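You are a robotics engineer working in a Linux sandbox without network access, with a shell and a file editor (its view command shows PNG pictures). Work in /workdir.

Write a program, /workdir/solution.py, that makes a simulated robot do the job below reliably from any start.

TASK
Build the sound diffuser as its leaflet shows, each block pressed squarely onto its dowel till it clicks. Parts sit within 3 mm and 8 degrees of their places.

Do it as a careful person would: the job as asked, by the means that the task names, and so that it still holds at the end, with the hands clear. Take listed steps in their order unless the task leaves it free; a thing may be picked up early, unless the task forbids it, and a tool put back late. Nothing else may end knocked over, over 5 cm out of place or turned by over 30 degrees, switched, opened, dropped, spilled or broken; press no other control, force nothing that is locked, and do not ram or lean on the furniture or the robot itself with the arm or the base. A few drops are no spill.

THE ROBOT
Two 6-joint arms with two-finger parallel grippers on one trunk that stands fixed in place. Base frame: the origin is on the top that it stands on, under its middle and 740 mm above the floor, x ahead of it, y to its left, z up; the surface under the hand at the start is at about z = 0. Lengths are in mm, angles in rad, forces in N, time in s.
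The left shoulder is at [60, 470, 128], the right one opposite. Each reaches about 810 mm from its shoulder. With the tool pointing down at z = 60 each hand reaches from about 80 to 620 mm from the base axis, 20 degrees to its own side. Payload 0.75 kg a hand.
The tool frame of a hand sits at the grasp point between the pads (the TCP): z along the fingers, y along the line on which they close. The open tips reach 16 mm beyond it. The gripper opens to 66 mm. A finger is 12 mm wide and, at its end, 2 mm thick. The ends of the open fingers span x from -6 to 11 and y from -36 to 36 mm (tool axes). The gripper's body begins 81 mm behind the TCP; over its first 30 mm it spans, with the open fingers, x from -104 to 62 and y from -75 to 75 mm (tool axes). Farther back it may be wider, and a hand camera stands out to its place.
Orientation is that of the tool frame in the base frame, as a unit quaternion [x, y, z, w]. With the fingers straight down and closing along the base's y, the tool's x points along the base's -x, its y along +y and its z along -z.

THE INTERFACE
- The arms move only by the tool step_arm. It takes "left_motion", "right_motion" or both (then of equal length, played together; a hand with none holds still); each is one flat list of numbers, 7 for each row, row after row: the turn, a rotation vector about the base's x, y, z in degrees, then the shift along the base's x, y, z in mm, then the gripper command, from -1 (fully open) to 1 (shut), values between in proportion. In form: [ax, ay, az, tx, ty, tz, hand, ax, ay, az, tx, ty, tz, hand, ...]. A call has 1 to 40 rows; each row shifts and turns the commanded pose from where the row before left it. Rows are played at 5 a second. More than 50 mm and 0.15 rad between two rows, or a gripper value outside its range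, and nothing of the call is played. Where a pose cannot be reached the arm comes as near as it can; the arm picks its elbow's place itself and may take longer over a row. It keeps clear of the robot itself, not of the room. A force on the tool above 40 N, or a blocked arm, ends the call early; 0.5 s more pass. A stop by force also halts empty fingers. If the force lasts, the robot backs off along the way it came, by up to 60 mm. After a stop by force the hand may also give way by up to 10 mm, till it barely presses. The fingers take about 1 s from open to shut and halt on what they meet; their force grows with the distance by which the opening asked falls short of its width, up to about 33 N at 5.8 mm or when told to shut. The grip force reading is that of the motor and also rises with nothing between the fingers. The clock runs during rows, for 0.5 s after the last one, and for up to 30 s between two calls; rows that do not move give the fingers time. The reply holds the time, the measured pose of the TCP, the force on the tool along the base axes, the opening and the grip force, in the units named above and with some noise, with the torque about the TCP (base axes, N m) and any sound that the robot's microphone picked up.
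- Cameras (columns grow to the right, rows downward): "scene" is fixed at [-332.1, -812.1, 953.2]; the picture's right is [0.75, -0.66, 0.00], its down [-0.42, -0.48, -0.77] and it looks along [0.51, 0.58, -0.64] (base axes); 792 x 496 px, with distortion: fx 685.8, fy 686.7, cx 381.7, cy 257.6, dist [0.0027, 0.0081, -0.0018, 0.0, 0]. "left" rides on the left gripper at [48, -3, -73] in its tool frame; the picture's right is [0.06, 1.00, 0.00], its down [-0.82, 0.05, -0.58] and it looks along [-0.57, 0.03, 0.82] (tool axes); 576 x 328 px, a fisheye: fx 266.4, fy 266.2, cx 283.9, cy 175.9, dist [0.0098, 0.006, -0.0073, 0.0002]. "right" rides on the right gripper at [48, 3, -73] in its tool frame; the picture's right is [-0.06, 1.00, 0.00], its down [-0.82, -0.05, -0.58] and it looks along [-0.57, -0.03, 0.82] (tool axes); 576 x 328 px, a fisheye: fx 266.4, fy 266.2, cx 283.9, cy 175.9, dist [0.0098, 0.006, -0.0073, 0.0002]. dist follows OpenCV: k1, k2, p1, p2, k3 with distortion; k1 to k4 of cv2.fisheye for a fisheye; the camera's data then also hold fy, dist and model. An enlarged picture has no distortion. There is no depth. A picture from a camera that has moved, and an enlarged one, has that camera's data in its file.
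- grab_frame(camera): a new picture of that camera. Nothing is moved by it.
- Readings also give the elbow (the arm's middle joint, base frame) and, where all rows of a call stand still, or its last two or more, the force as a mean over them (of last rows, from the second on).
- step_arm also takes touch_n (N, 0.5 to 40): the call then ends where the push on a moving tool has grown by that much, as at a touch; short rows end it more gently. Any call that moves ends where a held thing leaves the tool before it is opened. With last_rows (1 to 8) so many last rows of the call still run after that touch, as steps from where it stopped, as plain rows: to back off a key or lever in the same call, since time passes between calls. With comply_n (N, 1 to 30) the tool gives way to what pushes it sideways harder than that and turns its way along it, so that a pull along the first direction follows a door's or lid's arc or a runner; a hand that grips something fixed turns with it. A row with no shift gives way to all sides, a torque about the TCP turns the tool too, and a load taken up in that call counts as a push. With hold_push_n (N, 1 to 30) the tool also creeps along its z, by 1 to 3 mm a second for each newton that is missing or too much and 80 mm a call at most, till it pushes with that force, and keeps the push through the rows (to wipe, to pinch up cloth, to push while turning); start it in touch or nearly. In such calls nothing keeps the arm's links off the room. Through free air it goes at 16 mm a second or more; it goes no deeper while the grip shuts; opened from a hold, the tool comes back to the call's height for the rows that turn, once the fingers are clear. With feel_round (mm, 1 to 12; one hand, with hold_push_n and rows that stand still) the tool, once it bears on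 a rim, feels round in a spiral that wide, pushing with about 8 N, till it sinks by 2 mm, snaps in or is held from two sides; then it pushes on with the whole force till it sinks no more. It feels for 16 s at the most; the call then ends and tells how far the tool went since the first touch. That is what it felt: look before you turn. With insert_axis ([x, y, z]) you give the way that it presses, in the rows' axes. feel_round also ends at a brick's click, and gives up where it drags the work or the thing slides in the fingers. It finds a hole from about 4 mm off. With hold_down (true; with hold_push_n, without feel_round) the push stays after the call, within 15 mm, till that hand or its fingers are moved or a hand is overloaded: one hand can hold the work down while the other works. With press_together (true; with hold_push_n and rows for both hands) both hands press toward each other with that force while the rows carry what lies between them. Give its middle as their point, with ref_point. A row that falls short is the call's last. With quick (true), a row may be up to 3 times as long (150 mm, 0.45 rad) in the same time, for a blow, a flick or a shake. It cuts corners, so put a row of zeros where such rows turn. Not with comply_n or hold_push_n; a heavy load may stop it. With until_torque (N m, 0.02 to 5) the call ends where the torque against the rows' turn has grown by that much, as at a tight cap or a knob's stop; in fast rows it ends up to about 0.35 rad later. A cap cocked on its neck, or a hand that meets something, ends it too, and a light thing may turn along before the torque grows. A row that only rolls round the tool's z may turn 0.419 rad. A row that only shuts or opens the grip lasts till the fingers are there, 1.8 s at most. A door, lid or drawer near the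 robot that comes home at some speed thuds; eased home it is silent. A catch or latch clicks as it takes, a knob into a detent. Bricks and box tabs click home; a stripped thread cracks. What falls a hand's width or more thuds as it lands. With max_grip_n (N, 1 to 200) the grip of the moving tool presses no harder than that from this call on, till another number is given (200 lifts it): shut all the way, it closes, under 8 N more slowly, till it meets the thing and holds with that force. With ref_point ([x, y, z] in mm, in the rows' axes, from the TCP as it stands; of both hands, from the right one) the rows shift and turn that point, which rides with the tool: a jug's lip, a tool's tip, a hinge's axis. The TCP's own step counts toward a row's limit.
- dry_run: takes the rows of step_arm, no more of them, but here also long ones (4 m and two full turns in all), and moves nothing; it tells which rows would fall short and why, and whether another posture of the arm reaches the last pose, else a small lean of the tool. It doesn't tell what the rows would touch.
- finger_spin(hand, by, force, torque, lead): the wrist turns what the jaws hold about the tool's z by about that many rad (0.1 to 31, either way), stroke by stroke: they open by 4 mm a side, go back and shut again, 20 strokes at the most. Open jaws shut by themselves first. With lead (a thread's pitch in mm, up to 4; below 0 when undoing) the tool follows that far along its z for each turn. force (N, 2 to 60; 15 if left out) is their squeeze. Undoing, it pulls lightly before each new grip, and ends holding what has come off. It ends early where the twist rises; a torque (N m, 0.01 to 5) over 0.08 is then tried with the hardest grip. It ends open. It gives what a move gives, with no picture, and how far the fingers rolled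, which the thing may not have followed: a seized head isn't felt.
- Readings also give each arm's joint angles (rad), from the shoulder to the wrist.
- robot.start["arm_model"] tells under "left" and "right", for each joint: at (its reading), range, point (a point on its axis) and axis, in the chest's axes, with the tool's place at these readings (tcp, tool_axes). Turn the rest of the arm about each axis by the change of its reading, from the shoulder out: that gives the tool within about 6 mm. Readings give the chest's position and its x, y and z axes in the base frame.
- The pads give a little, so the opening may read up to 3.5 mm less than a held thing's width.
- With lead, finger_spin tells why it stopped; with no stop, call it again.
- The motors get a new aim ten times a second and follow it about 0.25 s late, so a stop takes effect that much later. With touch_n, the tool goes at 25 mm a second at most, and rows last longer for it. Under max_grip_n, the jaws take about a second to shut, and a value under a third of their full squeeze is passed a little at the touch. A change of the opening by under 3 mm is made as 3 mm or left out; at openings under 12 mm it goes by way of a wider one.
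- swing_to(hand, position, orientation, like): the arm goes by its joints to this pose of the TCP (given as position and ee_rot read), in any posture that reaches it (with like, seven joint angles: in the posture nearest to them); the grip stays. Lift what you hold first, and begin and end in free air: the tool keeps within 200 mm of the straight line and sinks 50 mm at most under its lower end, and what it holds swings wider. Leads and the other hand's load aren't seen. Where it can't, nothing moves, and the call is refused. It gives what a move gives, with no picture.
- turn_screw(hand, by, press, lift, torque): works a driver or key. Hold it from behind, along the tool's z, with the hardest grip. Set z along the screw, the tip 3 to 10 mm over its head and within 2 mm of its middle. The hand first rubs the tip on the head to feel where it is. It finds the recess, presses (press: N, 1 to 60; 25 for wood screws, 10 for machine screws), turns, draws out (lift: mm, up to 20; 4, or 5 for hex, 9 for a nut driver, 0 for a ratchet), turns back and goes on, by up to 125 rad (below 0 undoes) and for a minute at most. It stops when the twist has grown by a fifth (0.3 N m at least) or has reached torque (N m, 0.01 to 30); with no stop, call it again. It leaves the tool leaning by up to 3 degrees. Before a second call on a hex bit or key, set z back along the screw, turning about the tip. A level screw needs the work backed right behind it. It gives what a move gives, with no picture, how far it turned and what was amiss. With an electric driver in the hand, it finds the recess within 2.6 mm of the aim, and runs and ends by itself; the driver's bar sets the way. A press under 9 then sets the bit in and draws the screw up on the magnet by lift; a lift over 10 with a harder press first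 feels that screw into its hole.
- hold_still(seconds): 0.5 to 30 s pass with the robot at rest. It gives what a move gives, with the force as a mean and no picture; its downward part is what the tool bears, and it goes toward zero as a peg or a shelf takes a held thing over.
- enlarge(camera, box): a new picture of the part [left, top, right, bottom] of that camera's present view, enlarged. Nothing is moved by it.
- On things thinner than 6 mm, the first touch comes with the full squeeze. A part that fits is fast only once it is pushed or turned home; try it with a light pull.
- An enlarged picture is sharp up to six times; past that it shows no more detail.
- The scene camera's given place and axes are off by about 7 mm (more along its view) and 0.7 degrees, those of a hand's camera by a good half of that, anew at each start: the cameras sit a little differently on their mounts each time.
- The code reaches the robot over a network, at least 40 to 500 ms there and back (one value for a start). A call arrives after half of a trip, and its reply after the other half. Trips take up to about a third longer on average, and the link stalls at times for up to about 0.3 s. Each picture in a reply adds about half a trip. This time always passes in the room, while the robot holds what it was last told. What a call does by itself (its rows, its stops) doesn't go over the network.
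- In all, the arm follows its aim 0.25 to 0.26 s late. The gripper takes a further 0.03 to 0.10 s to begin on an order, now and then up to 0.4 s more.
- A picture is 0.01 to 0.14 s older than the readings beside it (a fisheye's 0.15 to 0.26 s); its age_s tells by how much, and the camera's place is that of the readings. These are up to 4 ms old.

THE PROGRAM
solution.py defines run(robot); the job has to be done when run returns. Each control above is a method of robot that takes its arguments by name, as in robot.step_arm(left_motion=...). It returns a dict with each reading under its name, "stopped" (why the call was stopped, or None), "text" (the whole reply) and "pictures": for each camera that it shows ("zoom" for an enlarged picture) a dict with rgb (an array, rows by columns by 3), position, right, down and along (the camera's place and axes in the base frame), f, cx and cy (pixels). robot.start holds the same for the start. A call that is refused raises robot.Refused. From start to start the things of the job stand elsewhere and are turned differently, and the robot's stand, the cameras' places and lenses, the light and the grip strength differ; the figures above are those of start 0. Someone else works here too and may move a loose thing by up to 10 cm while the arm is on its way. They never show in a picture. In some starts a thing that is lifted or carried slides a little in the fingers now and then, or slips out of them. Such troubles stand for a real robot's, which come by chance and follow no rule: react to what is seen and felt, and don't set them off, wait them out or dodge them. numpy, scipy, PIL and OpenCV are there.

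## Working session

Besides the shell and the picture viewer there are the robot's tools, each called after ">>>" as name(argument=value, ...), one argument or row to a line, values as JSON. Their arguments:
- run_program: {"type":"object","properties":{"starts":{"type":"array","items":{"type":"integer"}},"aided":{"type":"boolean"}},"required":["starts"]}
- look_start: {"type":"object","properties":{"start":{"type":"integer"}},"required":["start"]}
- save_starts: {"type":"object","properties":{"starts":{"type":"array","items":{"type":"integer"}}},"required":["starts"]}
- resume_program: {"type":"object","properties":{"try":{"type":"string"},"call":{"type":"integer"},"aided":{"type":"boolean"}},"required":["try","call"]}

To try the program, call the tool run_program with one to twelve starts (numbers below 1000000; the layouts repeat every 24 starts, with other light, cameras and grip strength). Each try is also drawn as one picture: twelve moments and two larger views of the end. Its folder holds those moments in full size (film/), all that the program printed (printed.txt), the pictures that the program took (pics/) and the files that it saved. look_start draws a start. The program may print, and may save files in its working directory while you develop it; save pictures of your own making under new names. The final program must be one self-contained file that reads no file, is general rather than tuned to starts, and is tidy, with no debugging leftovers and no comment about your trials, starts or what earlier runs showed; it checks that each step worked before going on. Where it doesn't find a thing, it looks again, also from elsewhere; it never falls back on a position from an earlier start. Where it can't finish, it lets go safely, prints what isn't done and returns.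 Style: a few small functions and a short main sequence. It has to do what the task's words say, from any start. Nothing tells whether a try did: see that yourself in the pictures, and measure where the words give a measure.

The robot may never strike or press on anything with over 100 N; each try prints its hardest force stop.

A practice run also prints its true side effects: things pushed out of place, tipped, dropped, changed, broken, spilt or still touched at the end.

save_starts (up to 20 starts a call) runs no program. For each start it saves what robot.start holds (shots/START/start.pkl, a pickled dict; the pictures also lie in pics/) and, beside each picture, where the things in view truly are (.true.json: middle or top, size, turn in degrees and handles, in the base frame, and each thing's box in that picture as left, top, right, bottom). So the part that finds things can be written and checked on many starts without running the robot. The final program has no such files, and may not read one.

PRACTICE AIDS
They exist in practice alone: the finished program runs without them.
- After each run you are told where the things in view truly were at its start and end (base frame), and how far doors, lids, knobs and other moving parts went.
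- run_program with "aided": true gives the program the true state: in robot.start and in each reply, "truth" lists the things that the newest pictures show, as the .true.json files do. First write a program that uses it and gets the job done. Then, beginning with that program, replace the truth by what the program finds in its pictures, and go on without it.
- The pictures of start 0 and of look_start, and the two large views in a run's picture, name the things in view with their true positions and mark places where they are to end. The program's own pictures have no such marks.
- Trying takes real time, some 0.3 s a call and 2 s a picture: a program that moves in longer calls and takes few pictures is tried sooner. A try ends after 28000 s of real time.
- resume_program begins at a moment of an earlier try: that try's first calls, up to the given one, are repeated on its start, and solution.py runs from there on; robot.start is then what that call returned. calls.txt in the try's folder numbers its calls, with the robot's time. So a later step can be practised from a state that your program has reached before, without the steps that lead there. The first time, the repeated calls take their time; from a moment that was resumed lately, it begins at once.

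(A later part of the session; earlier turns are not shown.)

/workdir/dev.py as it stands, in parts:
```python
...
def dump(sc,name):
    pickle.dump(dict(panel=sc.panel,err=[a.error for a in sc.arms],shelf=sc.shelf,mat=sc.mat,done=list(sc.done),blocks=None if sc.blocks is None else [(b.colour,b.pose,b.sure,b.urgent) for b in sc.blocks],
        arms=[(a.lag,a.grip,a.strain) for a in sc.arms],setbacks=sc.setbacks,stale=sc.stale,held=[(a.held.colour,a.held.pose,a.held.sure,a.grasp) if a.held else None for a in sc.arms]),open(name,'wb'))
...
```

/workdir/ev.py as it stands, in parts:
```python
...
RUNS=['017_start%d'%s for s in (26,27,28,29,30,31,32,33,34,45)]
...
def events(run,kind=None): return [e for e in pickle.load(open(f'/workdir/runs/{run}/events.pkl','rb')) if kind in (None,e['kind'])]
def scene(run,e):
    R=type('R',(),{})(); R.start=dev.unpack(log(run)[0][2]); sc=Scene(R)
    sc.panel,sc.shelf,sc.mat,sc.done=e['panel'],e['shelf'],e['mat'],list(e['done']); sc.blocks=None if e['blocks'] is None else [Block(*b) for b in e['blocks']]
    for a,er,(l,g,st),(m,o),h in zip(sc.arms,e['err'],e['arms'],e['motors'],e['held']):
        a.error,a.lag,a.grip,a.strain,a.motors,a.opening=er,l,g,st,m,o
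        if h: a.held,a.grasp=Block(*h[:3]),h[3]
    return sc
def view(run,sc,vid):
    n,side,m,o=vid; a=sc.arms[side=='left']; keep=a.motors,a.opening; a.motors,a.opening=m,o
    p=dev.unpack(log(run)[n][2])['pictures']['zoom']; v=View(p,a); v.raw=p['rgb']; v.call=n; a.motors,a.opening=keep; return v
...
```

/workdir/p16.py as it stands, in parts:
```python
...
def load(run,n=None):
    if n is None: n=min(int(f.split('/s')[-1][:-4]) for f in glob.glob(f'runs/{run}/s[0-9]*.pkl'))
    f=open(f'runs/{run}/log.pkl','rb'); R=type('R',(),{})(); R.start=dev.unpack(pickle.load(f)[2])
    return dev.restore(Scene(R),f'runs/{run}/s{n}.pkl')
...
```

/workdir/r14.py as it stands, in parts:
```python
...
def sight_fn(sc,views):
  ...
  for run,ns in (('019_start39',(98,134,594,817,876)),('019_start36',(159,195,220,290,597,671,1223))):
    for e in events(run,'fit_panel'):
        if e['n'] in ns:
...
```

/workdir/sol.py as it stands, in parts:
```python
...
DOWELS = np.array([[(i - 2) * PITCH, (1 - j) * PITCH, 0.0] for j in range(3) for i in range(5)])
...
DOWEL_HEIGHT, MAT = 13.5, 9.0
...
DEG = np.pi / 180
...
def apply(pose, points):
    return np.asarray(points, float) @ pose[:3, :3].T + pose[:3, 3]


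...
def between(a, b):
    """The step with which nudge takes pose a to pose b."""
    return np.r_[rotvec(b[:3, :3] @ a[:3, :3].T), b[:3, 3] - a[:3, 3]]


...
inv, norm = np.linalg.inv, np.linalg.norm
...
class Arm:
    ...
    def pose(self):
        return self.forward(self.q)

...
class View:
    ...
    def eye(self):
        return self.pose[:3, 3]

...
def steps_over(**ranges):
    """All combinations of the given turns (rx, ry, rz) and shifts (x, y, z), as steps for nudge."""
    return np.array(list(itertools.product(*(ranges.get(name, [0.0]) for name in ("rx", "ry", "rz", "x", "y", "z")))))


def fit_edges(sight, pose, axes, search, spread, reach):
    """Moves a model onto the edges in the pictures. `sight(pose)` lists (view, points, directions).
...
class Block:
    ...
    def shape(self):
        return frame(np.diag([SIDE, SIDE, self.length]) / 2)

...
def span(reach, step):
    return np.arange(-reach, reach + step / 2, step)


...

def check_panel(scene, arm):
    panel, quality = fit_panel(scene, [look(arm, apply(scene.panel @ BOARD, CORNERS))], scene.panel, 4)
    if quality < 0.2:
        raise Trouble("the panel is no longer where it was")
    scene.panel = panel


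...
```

View /workdir/pics/r14.png

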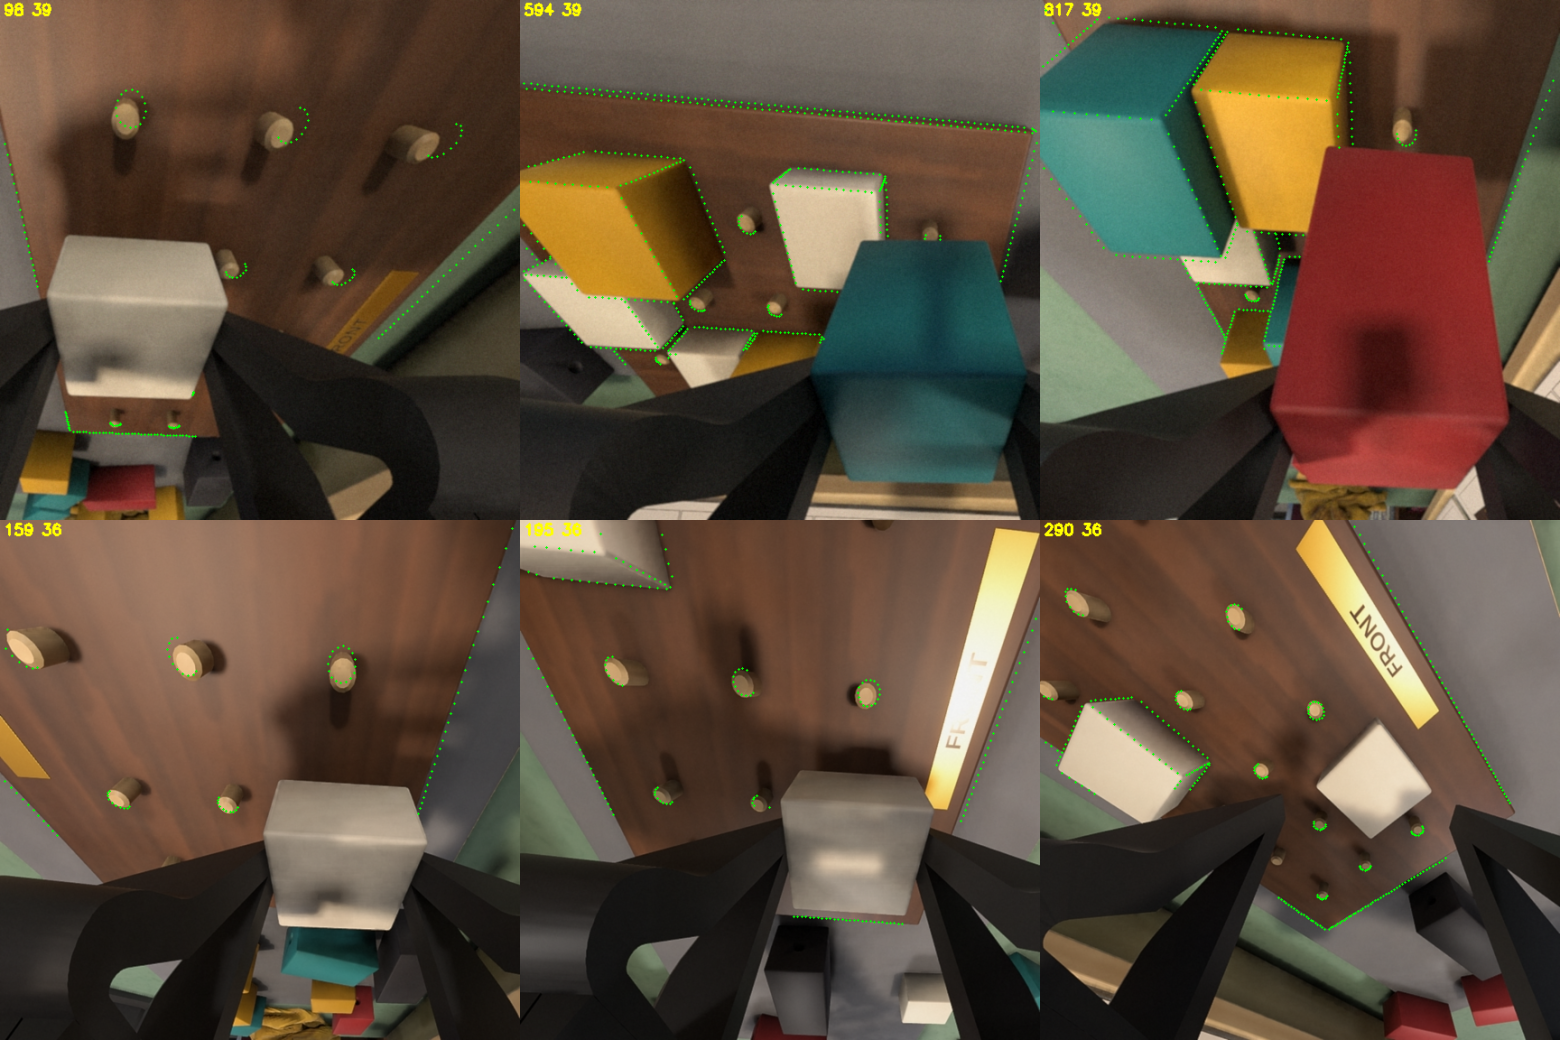

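```bash
cd /workdir && cat > r15.py <<'E'
from ev import *
from r14 import sight_fn
R19=['019_start%d'%s for s in (24,35,36,37,43,44,46,49,39,54)]
def V0(s,P): return fit_edges(s,P,np.eye(3),steps_over(x=span(4,1),y=span(4,1),rz=span(2,.5)*DEG),[1e-4,1e-4,.01,2,2,.01],10)
def V1(s,P): return fit_edges(s,P,np.eye(3),steps_over(x=span(5,1),y=span(5,1),z=span(3,1.5),rz=span(2,.5)*DEG),[1e-4,1e-4,.01,2,2,2],12)
def V2(s,P): return fit_edges(s,P,np.eye(3),steps_over(x=span(5,1),y=span(5,1),z=span(3,1.5),rz=span(2,.5)*DEG),[.005,.005,.01,2,2,2],12)
def V3(s,P):
    P,q=V2(s,P); return fit_edges(s,P,np.eye(3),steps_over(x=span(1.5,.75),y=span(1.5,.75),z=span(1.5,.75),rx=span(.6,.6)*DEG,ry=span(.6,.6)*DEG,rz=span(.5,.5)*DEG),[.005,.005,.01,2,2,2],6)
rows=[]
for run in (R19+RUNS[1:8])[int(sys.argv[1])::2]:
    E=events(run)
    for i,e in enumerate(E):
        if e['kind']=='fit_panel' and e['caller']=='check_panel' and 'result' in e and any(e['held']):
            nxt=list(itertools.takewhile(lambda x:x['kind']=='advance',E[i+1:])); fin=[x for x in nxt if not x['steer'] and 'after' in x]
            sc=scene(run,e); v=view(run,sc,e['views'][0]); s=sight_fn(sc,[v]); foot=None
            if fin and fin[0]['result']<3.5:
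                s2=scene(run,fin[0]['after']); a=s2.arms[v.arm.side=='left']; foot=apply(a.pose@a.grasp,-Z*a.held.length/2)
            r=[]
            for F in (V0,V1,V2,V3):
                P,q=F(s,e['pose']); off=np.full(3,np.nan)
                if foot is not None: d=apply(inv(P),foot)-DOWELS+Z*DOWEL_HEIGHT; off=d[norm(d,axis=1).argmin()]
                r.append([q,norm(off[:2]),off[2],*between(e['pose'],P)])
            rows.append((run,e['n'],np.array(r)))
pickle.dump(rows,open(f'/tmp/r15_{sys.argv[1]}.pkl','wb'))
E
(python3 r15.py 0 & python3 r15.py 1; wait); cat > r16.py <<'E'
import pickle,numpy as np
np.set_printoptions(suppress=True,linewidth=250,precision=2)
rows=sum((pickle.load(open(f'/tmp/r15_{i}.pkl','rb')) for i in (0,1)),[]); A=np.array([r[2] for r in rows]); print(A.shape)
for k in range(A.shape[1]): print(k,'q',np.percentile(A[:,k,0],[0,2,10,50]),'xy',np.nanpercentile(A[:,k,1],[50,90,98,100]),'z',np.nanpercentile(A[:,k,2],[0,5,50,95,100]),'tilt',np.percentile(np.hypot(A[:,k,3],A[:,k,4])*57.3,[50,90,100]),'dz',np.percentile(A[:,k,8],[0,5,50,95,100]))
for i in np.argsort(A[:,2,0])[:6]: print(rows[i][:2],A[i,:,0],A[i,:,1])
for i in np.argsort(-np.nan_to_num(A[:,2,1]))[:6]: print(rows[i][:2],A[i,:,0],A[i,:,1])
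E
python3 r16.py
```

```text
(239, 4, 9)
0 q [0.29 0.35 0.44 0.53] xy [0.84 1.84 3.21 3.49] z [-1.1   0.05  0.7   1.44  3.04] tilt [0. 0. 0.] dz [-0. -0. -0.  0.  0.]
1 q [0.4  0.43 0.5  0.59] xy [0.76 1.67 3.06 3.41] z [-0.92  0.29  1.1   2.02  3.25] tilt [0. 0. 0.] dz [-3.88 -1.33 -0.42  0.32  1.27]
2 q [0.45 0.48 0.53 0.6 ] xy [0.76 1.72 3.16 3.64] z [-0.99  0.19  1.08  2.05  3.25] tilt [0.16 0.33 0.79] dz [-3.48 -1.26 -0.4   0.37  1.51]
3 q [0.45 0.5  0.54 0.62] xy [0.74 1.71 3.26 3.65] z [-1.81  0.17  1.05  2.06  3.32] tilt [0.23 0.49 1.08] dz [-3.22 -1.22 -0.41  0.4   1.91]
('017_start32', 860) [0.42 0.44 0.45 0.45] [0.2  0.4  0.32 0.35]
('017_start29', 366) [0.4  0.4  0.45 0.54] [0.86 0.92 0.95 0.77]
('019_start39', 594) [0.33 0.47 0.47 0.46] [1.72 0.43 0.54 0.6 ]
('017_start32', 276) [0.43 0.43 0.47 0.48] [0.36 0.37 0.61 0.66]
('019_start37', 672) [0.44 0.47 0.48 0.5 ] [0.87 0.73 0.65 0.55]
('019_start35', 837) [0.45 0.47 0.48 0.48] [0.74 0.78 0.76 0.75]
('019_start35', 429) [0.49 0.49 0.5  0.52] [3.49 3.41 3.64 3.65]
('017_start32', 685) [0.48 0.52 0.53 0.54] [3.29 3.36 3.33 3.33]
('017_start29', 743) [0.55 0.55 0.57 0.57] [3.2  3.32 3.32 3.33]
('017_start31', 1069) [0.5  0.52 0.55 0.57] [3.13 2.92 3.2  3.3 ]
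('017_start27', 733) [0.47 0.5  0.5  0.52] [3.23 3.06 3.17 3.34]
('019_start36', 1223) [0.51 0.51 0.55 0.57] [2.8  2.87 3.15 3.16]
```

```bash
cd /workdir && ls && wc -l src/*.py && cat build.sh && cat wrapper.py
```

```text
__pycache__
adv.pkl
build.sh
cal1.py
cal2.py
cal3.py
cal4.py
cal5.py
dev.py
draw.py
e1.py
e2.py
e3.py
e4.py
e5.py
ed.py
ev.py
exp.py
geo.py
harvest.py
k1.py
k2.py
k3.py
k4.py
kin.py
lay.py
layouts.pkl
p1.py
p10.py
p11.py
p12.py
p13.py
p14.py
p15.py
p16.py
p17.py
p18.py
p19.py
p2.py
p3.py
p4.py
p5.py
p6.py
p7.py
p8.py
p9.py
pics
plot.py
q1.py
q2.py
q3.py
q4.py
q5.py
q6.py
q7.py
q8.py
q9.py
r1.py
r10.py
r11.py
r12.py
r13.py
r14.py
r15.py
r16.py
r2.py
r3.py
r4.py
r5.py
r6.py
r7.py
r8.py
r9.py
resume.txt
runs
shots
show.py
sol.py
sol017.py
sol019.py
solution.py
src
src_016
src_017
src_019
st.py
start0
t1.py
t2.py
t3.py
tab.py
true_views.pkl
v1.py
v2.py
v3.py
wrapper.py
  122 src/a_geo.py
  166 src/b_arm.py
  166 src/c_view.py
  109 src/d_panel.py
  177 src/e_blocks.py
  165 src/f_world.py
  206 src/g_survey.py
  213 src/h_plan.py
  294 src/i_work.py
 1618 total
#!/bin/bash
cat src/[a-z]_*.py > sol.py
import sys; sys.path.insert(0,'/workdir')
import sol,dev,traceback
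def run(robot):
    robot,sc=dev.begin(robot); say=dev.trace(robot,sc)
    sol.Scene=lambda r:sc; sol.print=lambda *a:(say('>>>',*a),print(*a))
    if sc.panel is not None: sol.learn_arms=lambda sc:None
    order=sol.order; sol.order=lambda sc:[d for d in order(sc) if d not in sc.done]
    try: sol.run(robot)
    except Exception: say(traceback.format_exc()); print(traceback.format_exc())
```

```bash
cd /workdir && cat src/a_geo.py src/b_arm.py src/c_view.py
```

```text
"""Builds the sound diffuser: fifteen blocks pressed onto the dowels of a panel."""
import copy
import itertools
from contextlib import contextmanager, suppress
from dataclasses import dataclass
from functools import cached_property

import cv2
import numpy as np
from scipy.ndimage import gaussian_filter1d, maximum_filter
from scipy.optimize import least_squares
from scipy.sparse.csgraph import dijkstra
from scipy.spatial.transform import Rotation

# The leaflet: its view from above, with the FRONT label below the last row, and its steps.
PLAN = ["red yellow black white teal", "white black teal red yellow", "teal white yellow black red"]
LENGTH = {"white": 30.0, "yellow": 50.0, "teal": 70.0, "red": 90.0, "black": 110.0}
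SIDE, PITCH = 44.0, 46.0

# The panel's frame lies on the tip of its middle dowel, with y toward the back.
DOWELS = np.array([[(i - 2) * PITCH, (1 - j) * PITCH, 0.0] for j in range(3) for i in range(5)])
COLOURS = " ".join(PLAN).split()
DOWEL_HEIGHT, MAT = 13.5, 9.0
X, Y, Z = np.eye(3)
DEG = np.pi / 180


class Trouble(Exception):
    """A step did not work."""


# ---------------------------------------------------------------- geometry

def rot(vector):
    return Rotation.from_rotvec(np.array(vector, float)).as_matrix()


def rotvec(matrix):
    return Rotation.from_matrix(matrix).as_rotvec()


def frame(turn=np.eye(3), place=(0, 0, 0)):
    turn, place = np.asarray(turn, float), np.asarray(place, float)
    pose = np.zeros(np.broadcast_shapes(turn.shape[:-2], place.shape[:-1]) + (4, 4))
    pose[..., :3, :3], pose[..., :3, 3], pose[..., 3, 3] = turn, place, 1
    return pose


def shift(by):
    return frame(place=by)


def apply(pose, points):
    return np.asarray(points, float) @ pose[:3, :3].T + pose[:3, 3]


def nudge(pose, step):
    """The pose turned about its own origin by step[:3] and shifted by step[3:]."""
    return frame(rot(step[:3]) @ pose[:3, :3], pose[:3, 3] + step[3:])


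def between(a, b):
    """The step with which nudge takes pose a to pose b."""
    return np.r_[rotvec(b[:3, :3] @ a[:3, :3].T), b[:3, 3] - a[:3, 3]]


def angle_about(axis, u, v):
    return np.arctan2(np.cross(u, v) @ axis, np.sum(u * v, -1) - (u @ axis) * (v @ axis))


inv, norm = np.linalg.inv, np.linalg.norm


def box(low, high):
    """A box is the map of the cube [-1, 1]^3 onto it, so that poses apply to it by @."""
    low, high = np.array(low, float), np.array(high, float)
    return frame(np.diag(np.abs(high - low) / 2), (low + high) / 2)


def gaps(first, second):
    """The distance (negative: overlap) along the best parting axis, for each pair of boxes."""
    a, b = first[..., :, None, :3, :], second[:, :3, :]
    ua, ub = (np.swapaxes(m[..., :3] / norm(m[..., :3], axis=-2, keepdims=True), -1, -2) for m in (a, b))
    ua, ub = np.broadcast_arrays(ua, ub)
    crossed = np.cross(ua[..., :, None, :], ub[..., None, :, :]).reshape(ua.shape[:-2] + (9, 3))
    axes = np.concatenate([ua, ub, crossed], -2)
    size = norm(axes, axis=-1)
    gap = (np.abs(axes @ (a[..., 3:] - b[..., 3:]))[..., 0]
           - np.abs(axes @ a[..., :3]).sum(-1) - np.abs(axes @ b[..., :3]).sum(-1))
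    return np.where(size > 1e-3, gap / np.maximum(size, 1e-3), -np.inf).max(-1)


def hidden(eye, points, boxes):
    """Which of the points lie in or behind one of the boxes, seen from the eye."""
    result = np.zeros(len(points), bool)
    for back in inv(np.reshape(boxes, (-1, 4, 4))):
        start = apply(back, eye)
        ray = apply(back, points) - start + 1e-12
        low, high = (-1 - start) / ray, (1 - start) / ray
        enter, leave = np.minimum(low, high).max(1), np.maximum(low, high).min(1)
        result |= (enter < leave) & (enter < 1) & (leave > 0)
    return result


# Slices of a finger: z from, z to, x from, x to, thickness.
FINGER = [(16.5, 11, -5, 10, 4), (11, 5, -7, 11, 6), (5, -5, -11, 14, 10), (-5, -20, -17, 17, 14),
          (-20, -38, -25, 22, 18), (-38, -72, -30, 28, 20)]
HAND = [box((-22, -77, -101), (28, 77, -70)), box((20, -11, -96), (63, 11, -76)),
        box((-118, -27, -138), (-66, 27, -83)), box((-70, -20, -132), (-20, 20, -100)),
        box((-36, -26, -138), (25, 26, -80)), box((-36, -36, -228), (36, 36, -130))]


def gripper(opening):
    """The boxes of a hand in its tool frame, the fingers first."""
    return np.array([box((x0, s * opening / 2, z0), (x1, s * (opening / 2 + thick), z1))
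                     for z0, z1, x0, x1, thick in FINGER for s in (-1, 1)] + HAND)


def upright(yaw, pitch=0.0, roll=0.0):
    """The tool pointing down, turned about the vertical, then about its own y and x."""
    return rot(Z * yaw) @ np.diag([-1.0, 1, -1]) @ rot(Y * pitch) @ rot(X * roll)


# ---------------------------------------------------------------- arms

JOINTS = [0, 1, 3, 4, 5, 6]
PLAY = np.array([4.8, 10.5, 3.5, 1.3, 2.5, 2.5]) * 1e-3     # half the dead band of each joint, rad
SAG = np.array([0, 0.055, 0.01, 0.17, 0.17, 0]) * 1e-3      # rad for each mm of the hand's lever
STIFFNESS = np.array([60, 265, 227, 12, 40, 12]) * 1e3      # N mm for each rad
STILL = [0.0] * 6


class Arm:
    """One arm. Poses and joint angles are true ones; `error` tells how the readings differ."""

    def __init__(self, robot, side):
        self.robot, self.side = robot, side
        self.sign = 1 if side == "left" else -1
        model, chest = robot.start["arm_model"][side], np.array(robot.start["chest position"], float)
        self.at, self.range = np.array(model["at"])[JOINTS], np.array(model["range"])[JOINTS]
        self.point, axis = np.array(model["point"])[JOINTS] + chest, np.array(model["axis"])[JOINTS]
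        self.axis = axis / norm(axis, axis=1, keepdims=True)
        self.tool = frame(rot(rotvec(np.array(model["tool_axes"]).T)), np.array(model["tcp"]) + chest)
        self.error = np.zeros(18)       # joint offsets, then steps of the arm's foot and of its camera
        self.lag = np.zeros(6)          # where each joint stands in its dead band, -1 to 1
        self.strain = np.zeros(6)       # how far each joint is commanded beyond its place, to press
        self.grip = -1.0
        self.held = self.grasp = None   # the block in the fingers and its pose in the tool's frame
        self.clicked = False
        self.read(robot.start)
        self.mount = inv(self.nominal(self.motors)) @ camera_pose(robot.start["pictures"][side])

    def links(self, q):
        """For rows of joint angles, the motion of each link from the model's posture."""
        q = np.atleast_2d(q)
        turns = rot((self.axis * (q - self.at)[..., None]).reshape(-1, 3)).reshape(len(q), 6, 3, 3)
        steps = frame(turns, self.point - np.einsum("njab,jb->nja", turns, self.point))
        return np.stack(list(itertools.accumulate(steps.swapaxes(0, 1), np.matmul)), 1)

    def nominal(self, q):
        return (self.links(q)[:, 5] @ self.tool).reshape(np.shape(q)[:-1] + (4, 4))

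    @property
    def foot(self):
        return nudge(shift(self.point[0]), self.error[6:12]) @ shift(-self.point[0])

    def forward(self, q):
        return self.foot @ self.nominal(q)

    def jacobian(self, q, tool_point=(0, 0, 0)):
        links = self.links(q)[0]
        axes = np.einsum("jab,jb->ja", links[:, :3, :3], self.axis)
        points = np.einsum("jab,jb->ja", links[:, :3, :3], self.point) + links[:, :3, 3]
        return np.c_[axes, np.cross(axes, apply(links[5] @ self.tool, tool_point) - points)].T

    def solve(self, poses):
        """The joint angles for tool poses, and by how much they keep off limits and singularities."""
        motion = inv(self.foot) @ np.reshape(poses, (-1, 4, 4)) @ inv(self.tool)
        a, (shoulder, elbow, wrist) = self.axis, self.point[[1, 2, 4]]
        aim = motion[:, :3, :3] @ wrist + motion[:, :3, 3] - shoulder
        upper, fore = elbow - shoulder, wrist - elbow
        bend = np.arccos(np.clip((np.sum(aim ** 2, 1) - upper @ upper - fore @ fore)
                                 / (2 * norm(upper) * norm(fore)), -1, 1))
        d = np.zeros((len(aim), 6))
        about = lambda j: rot(a[j] * d[:, j:j + 1])
        d[:, 0] = angle_about(a[0], wrist - shoulder, aim)
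        d[:, 2] = bend - angle_about(a[2], upper, fore)
        d[:, 1] = angle_about(a[1], upper + about(2) @ fore, np.einsum("nab,na->nb", about(0), aim))
        rest = (about(0) @ about(1) @ about(2)).swapaxes(1, 2) @ motion[:, :3, :3]
        flex = np.arccos(np.clip(rest @ a[5] @ a[3], -1, 1))
        d[:, 4] = flex - np.arccos(a[3] @ a[5])
        d[:, 3] = angle_about(a[3], about(4) @ a[5], rest @ a[5])
        d[:, 5] = angle_about(a[5], a[4], (about(3) @ about(4)).swapaxes(1, 2) @ rest @ a[4])
        q = (self.at + d + np.pi) % (2 * np.pi) - np.pi
        spare = np.c_[q - self.range[:, 0] - 0.1, self.range[:, 1] - q - 0.1, bend - 0.25, flex - 0.3,
                      2.0 - np.abs(q[:, 3])].min(1)
        return (q, spare) if np.ndim(poses) > 2 else (q[0], spare[0])

    def read(self, reply):
        """Takes the joint angles from a reply, sharpened by its finer reading of the tool's place."""
        side = self.side
        q = np.array(reply[side + "_joint angles"])[JOINTS]
        told = frame(Rotation.from_quat(reply[side + "_ee_rot"]).as_matrix(), reply[side + "_position"])
        weight = np.repeat([1, 0.006], 3)
        self.motors = q + np.linalg.lstsq(np.r_[self.jacobian(q) * weight[:, None], np.eye(6)],
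                                          np.r_[between(self.nominal(q), told) * weight, np.zeros(6)], rcond=None)[0]
        self.opening = reply[side + "_finger_gap"]
        self.clicked |= any(word in str(reply.get("heard")) for word in ("snap", "click"))
        self.reply = reply

    @property
    def q(self):
        return self.motors + self.error[:6]

    @property
    def pose(self):
        return self.forward(self.q)

    @property
    def askew(self):
        """Whether the held block does not lie flat on the pads."""
        return self.opening > SIDE + 0.5 or np.abs(self.grasp[1, :3]).max() < np.cos(2.5 * DEG)

    @property
    def push(self):
        """The force on the tool, with the joints' friction in it."""
        return np.array(self.reply[self.side + "_ft_force"], float)

    def aim(self, q, lag):
        """The pose to command so that the arm, with its sag and friction, comes to rest at q."""
        lever = -self.jacobian(q, (0, 0, -130))[5]
        return self.nominal(q - self.error[:6] - SAG * lever + PLAY * lag + self.strain)

    def follow(self, path):
        """Plays one row for each posture of the path, then one that stands still."""
        rows, q, last = [], self.q, self.aim(self.q, self.lag)
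        for step in path:
            self.lag = np.where(np.abs(step - q) > 4e-4, np.sign(step - q), self.lag)
            q, pose = step, self.aim(step, self.lag)
            row, last = between(last, pose), pose
            parts = int(max(norm(row[:3]) / 0.148, norm(row[3:]) / 49)) + 1
            rows += [[*row[:3] / DEG / parts, *row[3:] / parts]] * parts
        self.play(rows + [STILL])

    def press(self, force, point, count=3):
        """Changes the force with which a point of the tool bears on what it touches."""
        strain = self.jacobian(self.q, point)[3:].T @ force / STIFFNESS
        poses = []
        for self.strain in np.linspace(self.strain, strain, count + 1):
            poses.append(self.aim(self.q, self.lag))
        self.play([between(a, b) / np.repeat([DEG, 1], 3) for a, b in zip(poses, poses[1:])] + [STILL] * 2)

    def play(self, rows):
        for first in range(0, len(rows), 40):
            motion = [float(v) for row in rows[first:first + 40] for v in (*row, self.grip)]
            self.read(self.robot.step_arm(**{self.side + "_motion": motion}))
            if self.reply["stopped"]:
                self.strain = np.zeros(6)
                raise Trouble("the %s arm %s" % (self.side, self.reply["stopped"]))

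    def swing_path(self, start, end, pace=40.0):
        """Postures along the straight way in joint space, easing in and out."""
        poses = self.forward(np.linspace(start, end, 13))
        steps = np.array([between(a, b) for a, b in zip(poses, poses[1:])])
        count = int(12 * 1.2 * max(norm(steps[:, 3:], axis=1).max() / pace, norm(steps[:, :3], axis=1).max() / 0.14)) + 1
        t = np.arange(1, count + 1)[:, None] / count
        return start + (end - start) * (t - 0.06 * np.sin(2 * np.pi * t))

    def line(self, end, pace=12.0):
        """Takes the tool straight to the pose."""
        step = between(self.pose, end)
        count = int(max(norm(step[3:]) / pace, norm(step[:3]) / 0.08)) + 1
        q, spare = self.solve(np.array([nudge(self.pose, step * i / count) for i in range(1, count + 1)]))
        if spare.min() < -0.09:
            raise Trouble("the %s arm cannot reach that far" % self.side)
        self.follow(q)

    def creep(self, pose, point):
        """A small step to the pose. The big joints do not turn back for a trifle; the wrist makes up for it."""
        move = self.solve(pose)[0] - self.q
        stay = (move * self.lag < 0) & (np.abs(move) < 3e-3) & (np.arange(6) < 3)
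        jacobian = self.jacobian(self.q, point) * np.repeat([80, 1], 3)[:, None]
        move[~stay] = np.linalg.lstsq(jacobian[:, ~stay], jacobian @ move, rcond=None)[0]
        self.follow([self.q + move * ~stay])

    def fingers(self, opening):
        self.grip = float(np.clip(1 - opening / 33, -1, 1))
        self.play([STILL] * 3)

# ---------------------------------------------------------------- pictures

def camera_pose(picture):
    return frame(rot(rotvec(np.array([picture["right"], picture["down"], picture["along"]]).T)), picture["position"])


class View:
    """An enlarged, and so undistorted, picture with the true pose of its camera."""

    def __init__(self, picture, arm):
        self.arm, self.f, self.centre = arm, picture["f"], np.array([picture["cx"], picture["cy"]])
        self.rgb = cv2.GaussianBlur(np.asarray(picture["rgb"], np.float32), (0, 0), 0.7)
        self.size = np.array(self.rgb.shape[1::-1])
        self.level = cv2.GaussianBlur(cv2.resize(self.rgb, None, None, 0.25, 0.25, cv2.INTER_AREA), (0, 0), 1.5) + 12
        self.light = np.percentile(np.log(self.level).mean(-1), 58)
        self.motors, self.opening = arm.motors, arm.opening
        self.mount = inv(arm.nominal(arm.motors)) @ camera_pose(picture)
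        self.update()

    def update(self):
        """Applies the arm's present calibration."""
        self.tool = self.arm.forward(self.motors + self.arm.error[:6])
        self.pose = self.tool @ nudge(self.mount, self.arm.error[12:])
        self.hand = self.tool @ gripper(self.opening)[:2 * len(FINGER) + 1]
        self.hand[:, :3, :3] *= 1 + 1.5 / norm(self.hand[:, :3, :3], axis=1, keepdims=True)

    @cached_property
    def free(self):
        """1 for the pixels that the hand does not cover."""
        rays = plane((0, 0), self.size, self.f, 4.0) - (*self.centre - 1.5, 0)
        covered = hidden(self.eye, apply(self.pose, rays.reshape(-1, 3) * 5), self.hand).reshape(rays.shape[:2])
        return cv2.erode(np.float32(~covered), np.ones((3, 3)), borderValue=0)

    @property
    def eye(self):
        return self.pose[:3, 3]

    def pixels(self, points, pose=None):
        local = apply(inv(self.pose if pose is None else pose), points)
        return self.f * local[..., :2] / np.maximum(local[..., 2:], 1) + self.centre

    def sees(self, points, boxes=(), margin=3):
        pixels = self.pixels(points)
        inside = np.all((pixels > margin) & (pixels < self.size - 1 - margin), -1)
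        inside[inside] = ~hidden(self.eye, points[inside], [*self.hand, *boxes])
        return inside

    def sample(self, image, pixels):
        flat = np.float32((pixels + 0.5) * len(image) / self.size[1] - 0.5).reshape(-1, pixels.shape[-2], 2)
        values = cv2.remap(image, flat, None, cv2.INTER_LINEAR, borderMode=cv2.BORDER_REPLICATE)
        return values.reshape(pixels.shape[:-1] + image.shape[2:])

    def colours(self, points):
        """The logarithms of red, green and blue where the points show, less the picture's usual lightness."""
        return np.log(self.sample(self.rgb, self.pixels(points)) + 12) - np.float32(self.light)


def look(arm, points=None, pad=12):
    """An enlarged picture by the hand's camera of the part of its view in which the points lie."""
    lens = arm.robot.start["pictures"][arm.side]
    size = np.array(lens["rgb"].shape[1::-1])
    low, high = size * (0.22, 0), size * (0.78, 0.62)
    if points is not None:
        local = apply(inv(arm.pose @ arm.mount), np.reshape(points, (-1, 3)))
        across = norm(local[:, :2], axis=1, keepdims=True) + 1e-9
        pixels = lens["f"] * local[:, :2] / across * np.arctan2(across, local[:, 2:]) + (lens["cx"], lens["cy"])
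        low = np.clip(pixels.min(0) - pad, size * (0.12, 0), size * (0.88, 1) - 50)
        high = np.clip(pixels.max(0) + pad, low + 50, size * (0.88, 1))
    reply = arm.robot.enlarge(camera=arm.side, box=[int(v) for v in (*low, *high)])
    return View(reply["pictures"]["zoom"], arm)


CORNERS = np.array(list(itertools.product((-1.0, 1.0), repeat=3)))


def outline(view, shape, others=(), step=3.0):
    """Points on the edges of a box that the view shows, and the direction of the edge at each."""
    eye, points, along = apply(inv(shape), view.eye), [], []
    for k in range(3):
        i, j = (k + 1) % 3, (k + 2) % 3
        length = norm(shape[:3, k])
        for si, sj in itertools.product((-1, 1), repeat=2):
            if eye[i] * si > 1.05 or eye[j] * sj > 1.05:
                edge = np.zeros((max(int(2 * length / step), 2), 3))
                edge[:, k] = np.linspace(-1, 1, len(edge)) * max(1 - 3 / length, 0.3)
                edge[:, i], edge[:, j] = si, sj
                points.append(apply(shape, edge))
                along.append(np.tile(shape[:3, k] / length, (len(edge), 1)))
    points, along = np.concatenate(points), np.concatenate(along)
    toward = view.eye - points
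    seen = view.sees(points + 1.5 * toward / norm(toward, axis=1, keepdims=True), others)
    return points[seen], along[seen]


class Edges:
    """How strong an edge the pictures show at each offset across points of a model's edges.

    Steps of the model are given in the axes of the frame `pivot`, and turn about its origin."""

    def __init__(self, sightings, pivot, reach):
        self.offsets = np.arange(-reach, reach + 0.01, 0.25)        # mm at the point's distance
        strength, slopes = [np.zeros((0, len(self.offsets)))], [np.zeros((0, 6))]
        for view, points, along in sightings:
            if len(points):
                ray = points - view.eye
                normal = np.cross(along, ray)
                normal /= norm(normal, axis=1, keepdims=True) + 1e-9
                strength.append(self.profiles(view, points, along, normal))
                slopes.append(np.c_[np.cross(points - pivot[:3, 3], normal) @ pivot[:3, :3], normal @ pivot[:3, :3]])
        self.strength, self.slopes = np.concatenate(strength), np.concatenate(slopes)

    def profiles(self, view, points, along, normal):
        places = points[:, None] + normal[:, None] * self.offsets[:, None]
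        pixels = view.pixels(places)
        across = view.pixels(points + normal * 0.5) - view.pixels(points - normal * 0.5)
        across = across[:, None] / (norm(across, axis=1)[:, None, None] + 1e-9)
        lengthwise = (view.pixels(points + along * 0.5) - view.pixels(points - along * 0.5))[:, None]
        change = sum(side * view.sample(view.rgb, pixels + side * across + t * lengthwise)
                     for side in (-1, 1) for t in (-1.2, 0, 1.2)) / 3 / view.sample(view.level, pixels)
        grey = change.mean(-1, keepdims=True)
        size = np.sqrt(grey[..., 0] ** 2 + 2 * np.mean((change - grey) ** 2, -1))
        return size / (size + 0.12)

    def score(self, steps):
        """For each step, how strong the edges are on which it puts the points."""
        every, total = len(self.slopes) // 400 + 1, np.zeros(len(steps))
        steps = np.asfortranarray(steps * 4, np.float32)
        for strength, slope in zip(gaussian_filter1d(self.strength[::every], 2, mode="nearest"), self.slopes[::every]):
            total += strength.take((steps @ np.float32(slope) + len(strength) / 2).astype(int), mode="clip")
        return total

    def refine(self, step, spread, start=np.zeros(6)):
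        """Weighted least squares on the nearest strong edges; `spread` is the prior about `start`."""
        for width in (1.2, 0.8, 0.8, 0.6, 0.6, 0.6):
            near = np.exp(-0.5 * ((self.offsets - (self.slopes @ step)[:, None]) / width) ** 2)
            pull = self.strength ** 4 * near
            peak = pull.argmax(1)
            close = self.strength ** 4 * np.exp(-0.5 * ((self.offsets - self.offsets[peak, None]) / 0.7) ** 2)
            found = close @ self.offsets / (close.sum(1) + 1e-12)
            weight = np.minimum(self.strength[np.arange(len(peak)), peak] / 0.4, 1) ** 2
            weight = weight / (1 + ((found - self.slopes @ step) / (0.6 * width)) ** 2) ** 2
            normal = self.slopes.T @ (self.slopes * weight[:, None]) + np.diag(1 / spread ** 2)
            step = np.linalg.solve(normal, self.slopes.T @ (weight * found) + start / spread ** 2)
        return step, weight


def steps_over(**ranges):
    """All combinations of the given turns (rx, ry, rz) and shifts (x, y, z), as steps for nudge."""
    return np.array(list(itertools.product(*(ranges.get(name, [0.0]) for name in ("rx", "ry", "rz", "x", "y", "z")))))


def fit_edges(sight, pose, axes, search, spread, reach):
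    """Moves a model onto the edges in the pictures. `sight(pose)` lists (view, points, directions).

    Returns the pose and the share of the model's edge points that lie on an edge."""
    for first in (True, False):
        pivot = frame(axes, pose[:3, 3])
        edges = Edges(sight(pose), pivot, reach if first else 2.5)
        if len(edges.slopes) < 12:
            return pose, 0.0
        step = search[edges.score(search).argmax()] if first else np.zeros(6)
        step, weight = edges.refine(step, np.array(spread), step if first else np.zeros(6))
        pose = pivot @ nudge(np.eye(4), step) @ inv(pivot) @ pose
    return pose, float(weight.mean())
```

```bash
cd /workdir && cat src/i_work.py
```

```text
# ---------------------------------------------------------------- handling

def advance(arm, goal, way, point, stride, force=10, steer=True):
    """Goes to the pose in strides against `way`. Returns how far short of it a point of the tool was held up."""
    def height():
        return (apply(arm.pose, point) - apply(goal, point)) @ way

    owed = 0.0
    for _ in range(40):
        before = height()
        if before < 1.0:
            break
        step = min(max(before if before < 1.4 * stride else stride, 2.0), 15 - owed)
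        arm.creep(shift(way * (before - step)) @ goal if steer else shift(-way * step) @ arm.pose, point)
        made = before - height()
        owed = max(0.5 * owed if made > 0.6 * step else owed + step - made, 0)
        if (owed > 7 and made < 1) or arm.push @ way > (force if made < 0.6 * step else 20):
            arm.play([[0, 0, 0, *way * max(owed - 2, 0)], STILL])
            return height()
    return 0.0


def steady(arm, goal, point, within=0.7):
    """Brings a point of the tool plumb over or under its place in the pose."""
    for _ in range(5):
        off = apply(arm.pose, point) - apply(goal, point)
        if norm(off[:2]) < within and norm(between(arm.pose, goal)[:3]) < 0.9 * DEG:
            break
        arm.creep(shift(Z * (off[2] - 0.3)) @ goal, point)


@contextmanager
def withdrawal(arm, way):
    """However the steps within end, the hand then comes back along the way as far as it went."""
    start = arm.pose[:3, 3] @ way
    try:
        yield
    finally:
        if start - arm.pose[:3, 3] @ way > 3:
            arm.line(shift(way * (start - arm.pose[:3, 3] @ way)) @ arm.pose)


def check_hold(arm):
    """Makes sure that the block is still in the fingers, and tells whether a picture shows how it sits there."""
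    if arm.opening < SIDE - 4:
        raise Trouble("the %s block has slipped out of the fingers" % arm.held.colour)
    return fit_held(arm, look(arm, apply(arm.pose @ arm.grasp @ arm.held.shape, CORNERS), 24)) > 0.4


def check_panel(scene, arm):
    panel, quality = fit_panel(scene, [look(arm, apply(scene.panel @ BOARD, CORNERS))], scene.panel, 4)
    if quality < 0.2:
        raise Trouble("the panel is no longer where it was")
    scene.panel = panel


def take(scene, block, move):
    """Takes hold of the block and lifts it clear."""
    arm, hold, way = move.arm, inv(block.pose) @ move.tool, move.hover / norm(move.hover)
    if abs(arm.opening - move.opening) > 1.5:
        arm.fingers(move.opening)
    travel(scene, arm, arm.solve(shift(move.hover) @ move.tool)[0])
    confirm(scene, block, look(arm, apply(block.pose, CORNERS * 70)))
    tool = block.pose @ hold
    with withdrawal(arm, way):
        arm.creep(shift(move.hover - 2 * way) @ tool, 12 * Z)
        if advance(arm, tool, way, 12 * Z, 10) > 3:
            raise Trouble("the fingers met something at the %s block" % block.colour)
        arm.fingers(0)
        if not -4 < arm.opening - SIDE < 10:
            arm.fingers(move.opening)
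            raise Trouble("the fingers missed the %s block" % block.colour)
        arm.held, arm.grasp, block.urgent = block, inv(arm.pose) @ block.pose, False
        scene.blocks.remove(block)
    check_hold(arm)


def let_go(scene, arm, opening):
    arm.held.pose = arm.pose @ arm.grasp
    scene.blocks.append(arm.held)
    arm.held = None
    arm.fingers(opening)


def set_down(scene, move):
    """Sets the held block down at a stopover."""
    arm, block, way = move.arm, move.arm.held, move.hover / norm(move.hover)
    place = move.tool @ arm.grasp
    travel(scene, arm, arm.solve(shift(move.hover) @ move.tool)[0])
    sure = check_hold(arm)
    tool, middle = place @ inv(arm.grasp), arm.grasp[:3, 3]
    with withdrawal(arm, way):
        if not advance(arm, shift(6 * way) @ tool, way, middle, 10 if sure else 5):
            advance(arm, shift(-14 * Z) @ tool, Z, middle, 3)
        height = apply(arm.pose, middle)[2] - place[2, 3]
        if sure and height > 6 and scene.setbacks < 3:
            raise Trouble("something is in the way under the %s block" % block.colour)
        let_go(scene, arm, move.opening)
    block.pose = frame(place[:3, :3], (*block.place[:2], place[2, 3]))
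    scene.stale = not (sure and abs(height) < 6 and np.abs(place[2, :3]).max() > 0.999)


def lower_onto_dowel(scene, arm, dowel, turn):
    """Threads the held block between its neighbours and onto its dowel. Tells whether that worked."""
    tool, foot = scene.panel @ seat(dowel) @ turn @ inv(arm.grasp), apply(arm.grasp, -Z * arm.held.length / 2)
    ledges = {DOWEL_HEIGHT: np.zeros(3)}
    for other in scene.done:
        away = scene.panel[:3, :3] @ (DOWELS[dowel] - DOWELS[other]) / PITCH
        if norm(away) < 1.5:
            level = LENGTH[COLOURS[other]]
            ledges[level] = ledges.get(level, 0) + 1.2 * away * (norm(away) < 1.1)
    offsets = [np.zeros(3), *(2.2 * rot(Z * DEG * around) @ X for around in (0, 180, 60, 240, 120, 300))]
    for level in sorted(ledges, reverse=True):
        while offsets:
            goal = shift(ledges[level] + offsets[0]) @ tool
            if advance(arm, shift(Z * (level + 4)) @ goal, Z, foot, 12) > 2:
                return False
            steady(arm, goal, foot)
            if advance(arm, shift(Z * (level - 5)) @ goal, Z, foot, 3, 14) < 1.5:
                break
            offsets.pop(0)
            arm.line(shift(9 * Z) @ arm.pose)
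    if offsets:
        advance(arm, tool, Z, foot, 4, 15, steer=False)
    return bool(offsets)


def press_home(arm, point, forces):
    """Presses down ever harder till the block clicks. It may sit askew, so the hand rocks it through upright."""
    height, across = apply(arm.pose, point)[2], np.cross(arm.pose[:3, 1], Z)
    with suppress(Trouble):
        for force, side in itertools.product(forces, (0, 0.2, -0.2)):
            if arm.clicked or apply(arm.pose, point)[2] < height - 6:
                break
            arm.press(force * (side * across - Z), point, 6 if side < 0 else 3)
        if arm.strain.any():
            arm.press(0 * Z, point)


def note_seated(scene, block, dowel):
    scene.blocks.remove(block)
    scene.done.append(dowel)


def seat_block(scene, move, dowel):
    """Puts the held block on its dowel and presses it till it clicks."""
    arm, block = move.arm, move.arm.held
    turn = frame(np.rint((inv(scene.panel) @ move.tool @ arm.grasp)[:3, :3]))
    arm.clicked = False
    travel(scene, arm, arm.solve(shift(headroom(scene, dowel) * Z) @ move.tool)[0])
    for _ in range(3):
        if not check_hold(arm):
            raise Trouble("the %s block does not show in the fingers" % block.colour)
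        check_panel(scene, arm)
        with withdrawal(arm, Z):
            if lower_onto_dowel(scene, arm, dowel, turn):
                press_home(arm, apply(arm.grasp, -Z * block.length / 2), (14, 20, 25))
                let_go(scene, arm, move.opening)
                block.pose = scene.panel @ seat(dowel)
                if arm.clicked:
                    note_seated(scene, block, dowel)
                arm.line(shift(Z * (block.end(1)[2, 3] - arm.pose[2, 3] + 36)) @ arm.pose)
                return
    block.sure = False
    raise Trouble("the %s block does not go onto its dowel" % block.colour)


def press_again(scene, block, dowel):
    """Presses with the fingertips on the top of a block that is on its dowel but has not clicked."""
    top = (scene.panel @ seat(dowel))[:3, 3] + Z * block.length / 2
    tools = np.array([frame(scene.panel[:3, :3] @ upright(yaw * DEG, pitch * DEG), top) @ shift(-16 * Z)
                      for yaw in range(0, 360, 45) for pitch in range(-45, 46, 15)])
    cost = rate(scene, scene.arms, tools, scene.surroundings(but=[block])) + 4 * (1 + tools[:, 2, 2])
    for a, i in ranked(cost, 1):
        arm = scene.arms[a]
        scene.failures.append((arm, tools[i]))
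        travel(scene, arm, arm.solve(shift(40 * Z) @ tools[i])[0])
        before, arm.clicked = scene.panel, False
        check_panel(scene, arm)
        arm.fingers(24)
        with withdrawal(arm, Z):
            if not 9 < advance(arm, shift(-14 * Z) @ scene.panel @ inv(before) @ tools[i], Z, 16 * Z, 5) < 21:
                raise Trouble("the %s block is not down on its dowel" % block.colour)
            press_home(arm, 16 * Z, (14, 21, 28))
        if arm.clicked or scene.setbacks >= 4:
            scene.silent += [] if arm.clicked else [dowel]
            return note_seated(scene, block, dowel)
    raise Trouble("the %s block has not clicked" % block.colour)


# ---------------------------------------------------------------- the job

def put_down(scene, plan, arm):
    move = plan.put(arm)
    with scene.attempt(arm, move.tool):
        if move.hover is None:
            seat_block(scene, move, plan.dowel)
        else:
            set_down(scene, move)


def transfer(scene, dowel):
    """Takes a block one move nearer to the dowel: onto it, to a stopover, or another out of its way."""
    colour, place = COLOURS[dowel], (scene.panel @ seat(dowel))[:3, 3]
    strays = [block for block in scene.blocks if gaps(block.solid[None], scene.panel @ BUILDING_ROOM[None]).min() < 0]
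    blocks = (strays or [block for block in scene.blocks if block.urgent and scene.setbacks < 2]
              or [block for block in scene.blocks if block.colour == colour])
    if not blocks:
        raise Trouble("no %s block is to be seen" % colour)
    for block in strays:
        if block.colour == colour and norm(block.place - place) < 6:
            return press_again(scene, block, dowel)
    choice = choose(scene, [block for block in blocks if block.colour == colour], dowel)
    if choice and not choice[0].block.sure:
        find_hole(scene, choice[0].block)
        choice = choose(scene, [choice[0].block], dowel)
    for _ in range(3):
        choice = choice or choose(scene, blocks, None)
        blocks = [] if choice else in_the_way(scene, blocks)
    if not choice:
        raise Trouble("no %s block can be taken" % colour)
    plan, move = choice
    with scene.attempt(move.arm, move.tool):
        take(scene, plan.block, move)
    put_down(scene, plan, move.arm)


def empty_hands(scene):
    """Sets down what a hand still holds, and opens the fingers."""
    for arm in scene.arms:
        if arm.held:
            arm.fingers(0)
            if arm.opening > SIDE - 4:
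                check_hold(arm)
                put_down(scene, Plan(scene, arm.held, None), arm)
            arm.held = None
        if arm.opening < 60:
            arm.fingers(66)


def fill(scene, dowel):
    """Gets a block home on the dowel, in as many moves as that takes. After a setback it looks anew."""
    scene.setbacks, scene.failures = 0, []
    for _ in range(20):
        try:
            if scene.stale:
                empty_hands(scene)
                survey(scene)
                for block in scene.blocks:
                    block.urgent = is_urgent(scene, block)
                scene.stale = False
            transfer(scene, dowel)
        except Trouble as trouble:
            print("Setback:", trouble)
            scene.setbacks, scene.stale = scene.setbacks + 1, True
        if dowel in scene.done:
            return
        if scene.setbacks > 7:
            break
    raise Trouble("the %s block for row %d, place %d will not go home" % (COLOURS[dowel], dowel // 5 + 1, dowel % 5 + 1))


def order(scene):
    """The dowels in the leaflet's order of colours; of a colour, the farthest first."""
    def reach(dowel):
        return min(norm(apply(scene.panel, DOWELS[dowel]) - arm.point[0]) for arm in scene.arms)
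    return sorted(range(len(DOWELS)), key=lambda dowel: (LENGTH[COLOURS[dowel]], -reach(dowel)))


def finish(scene):
    """Empties the hands, takes them clear, and tells what is not done."""
    for _ in range(3):
        with suppress(Trouble):
            empty_hands(scene)
    with suppress(Trouble):
        travel(scene, scene.arms[0], rest_posture(scene.arms[0]))
    for dowel, colour in enumerate(COLOURS):
        if dowel not in scene.done or dowel in scene.silent:
            print("Not done: the %s block in row %d, place %d %s." % (
                colour, dowel // 5 + 1, dowel % 5 + 1, "gave no click" if dowel in scene.done else "is not on its dowel"))
    print("%d of %d blocks have clicked home." % (len(scene.done) - len(scene.silent), len(DOWELS)))


def run(robot):
    cv2.setNumThreads(1)
    scene = Scene(robot)
    try:
        learn_arms(scene)
        for dowel in order(scene):
            fill(scene, dowel)
    except (Trouble, robot.Refused) as trouble:
        print("Giving up:", trouble)
    finish(scene)
```

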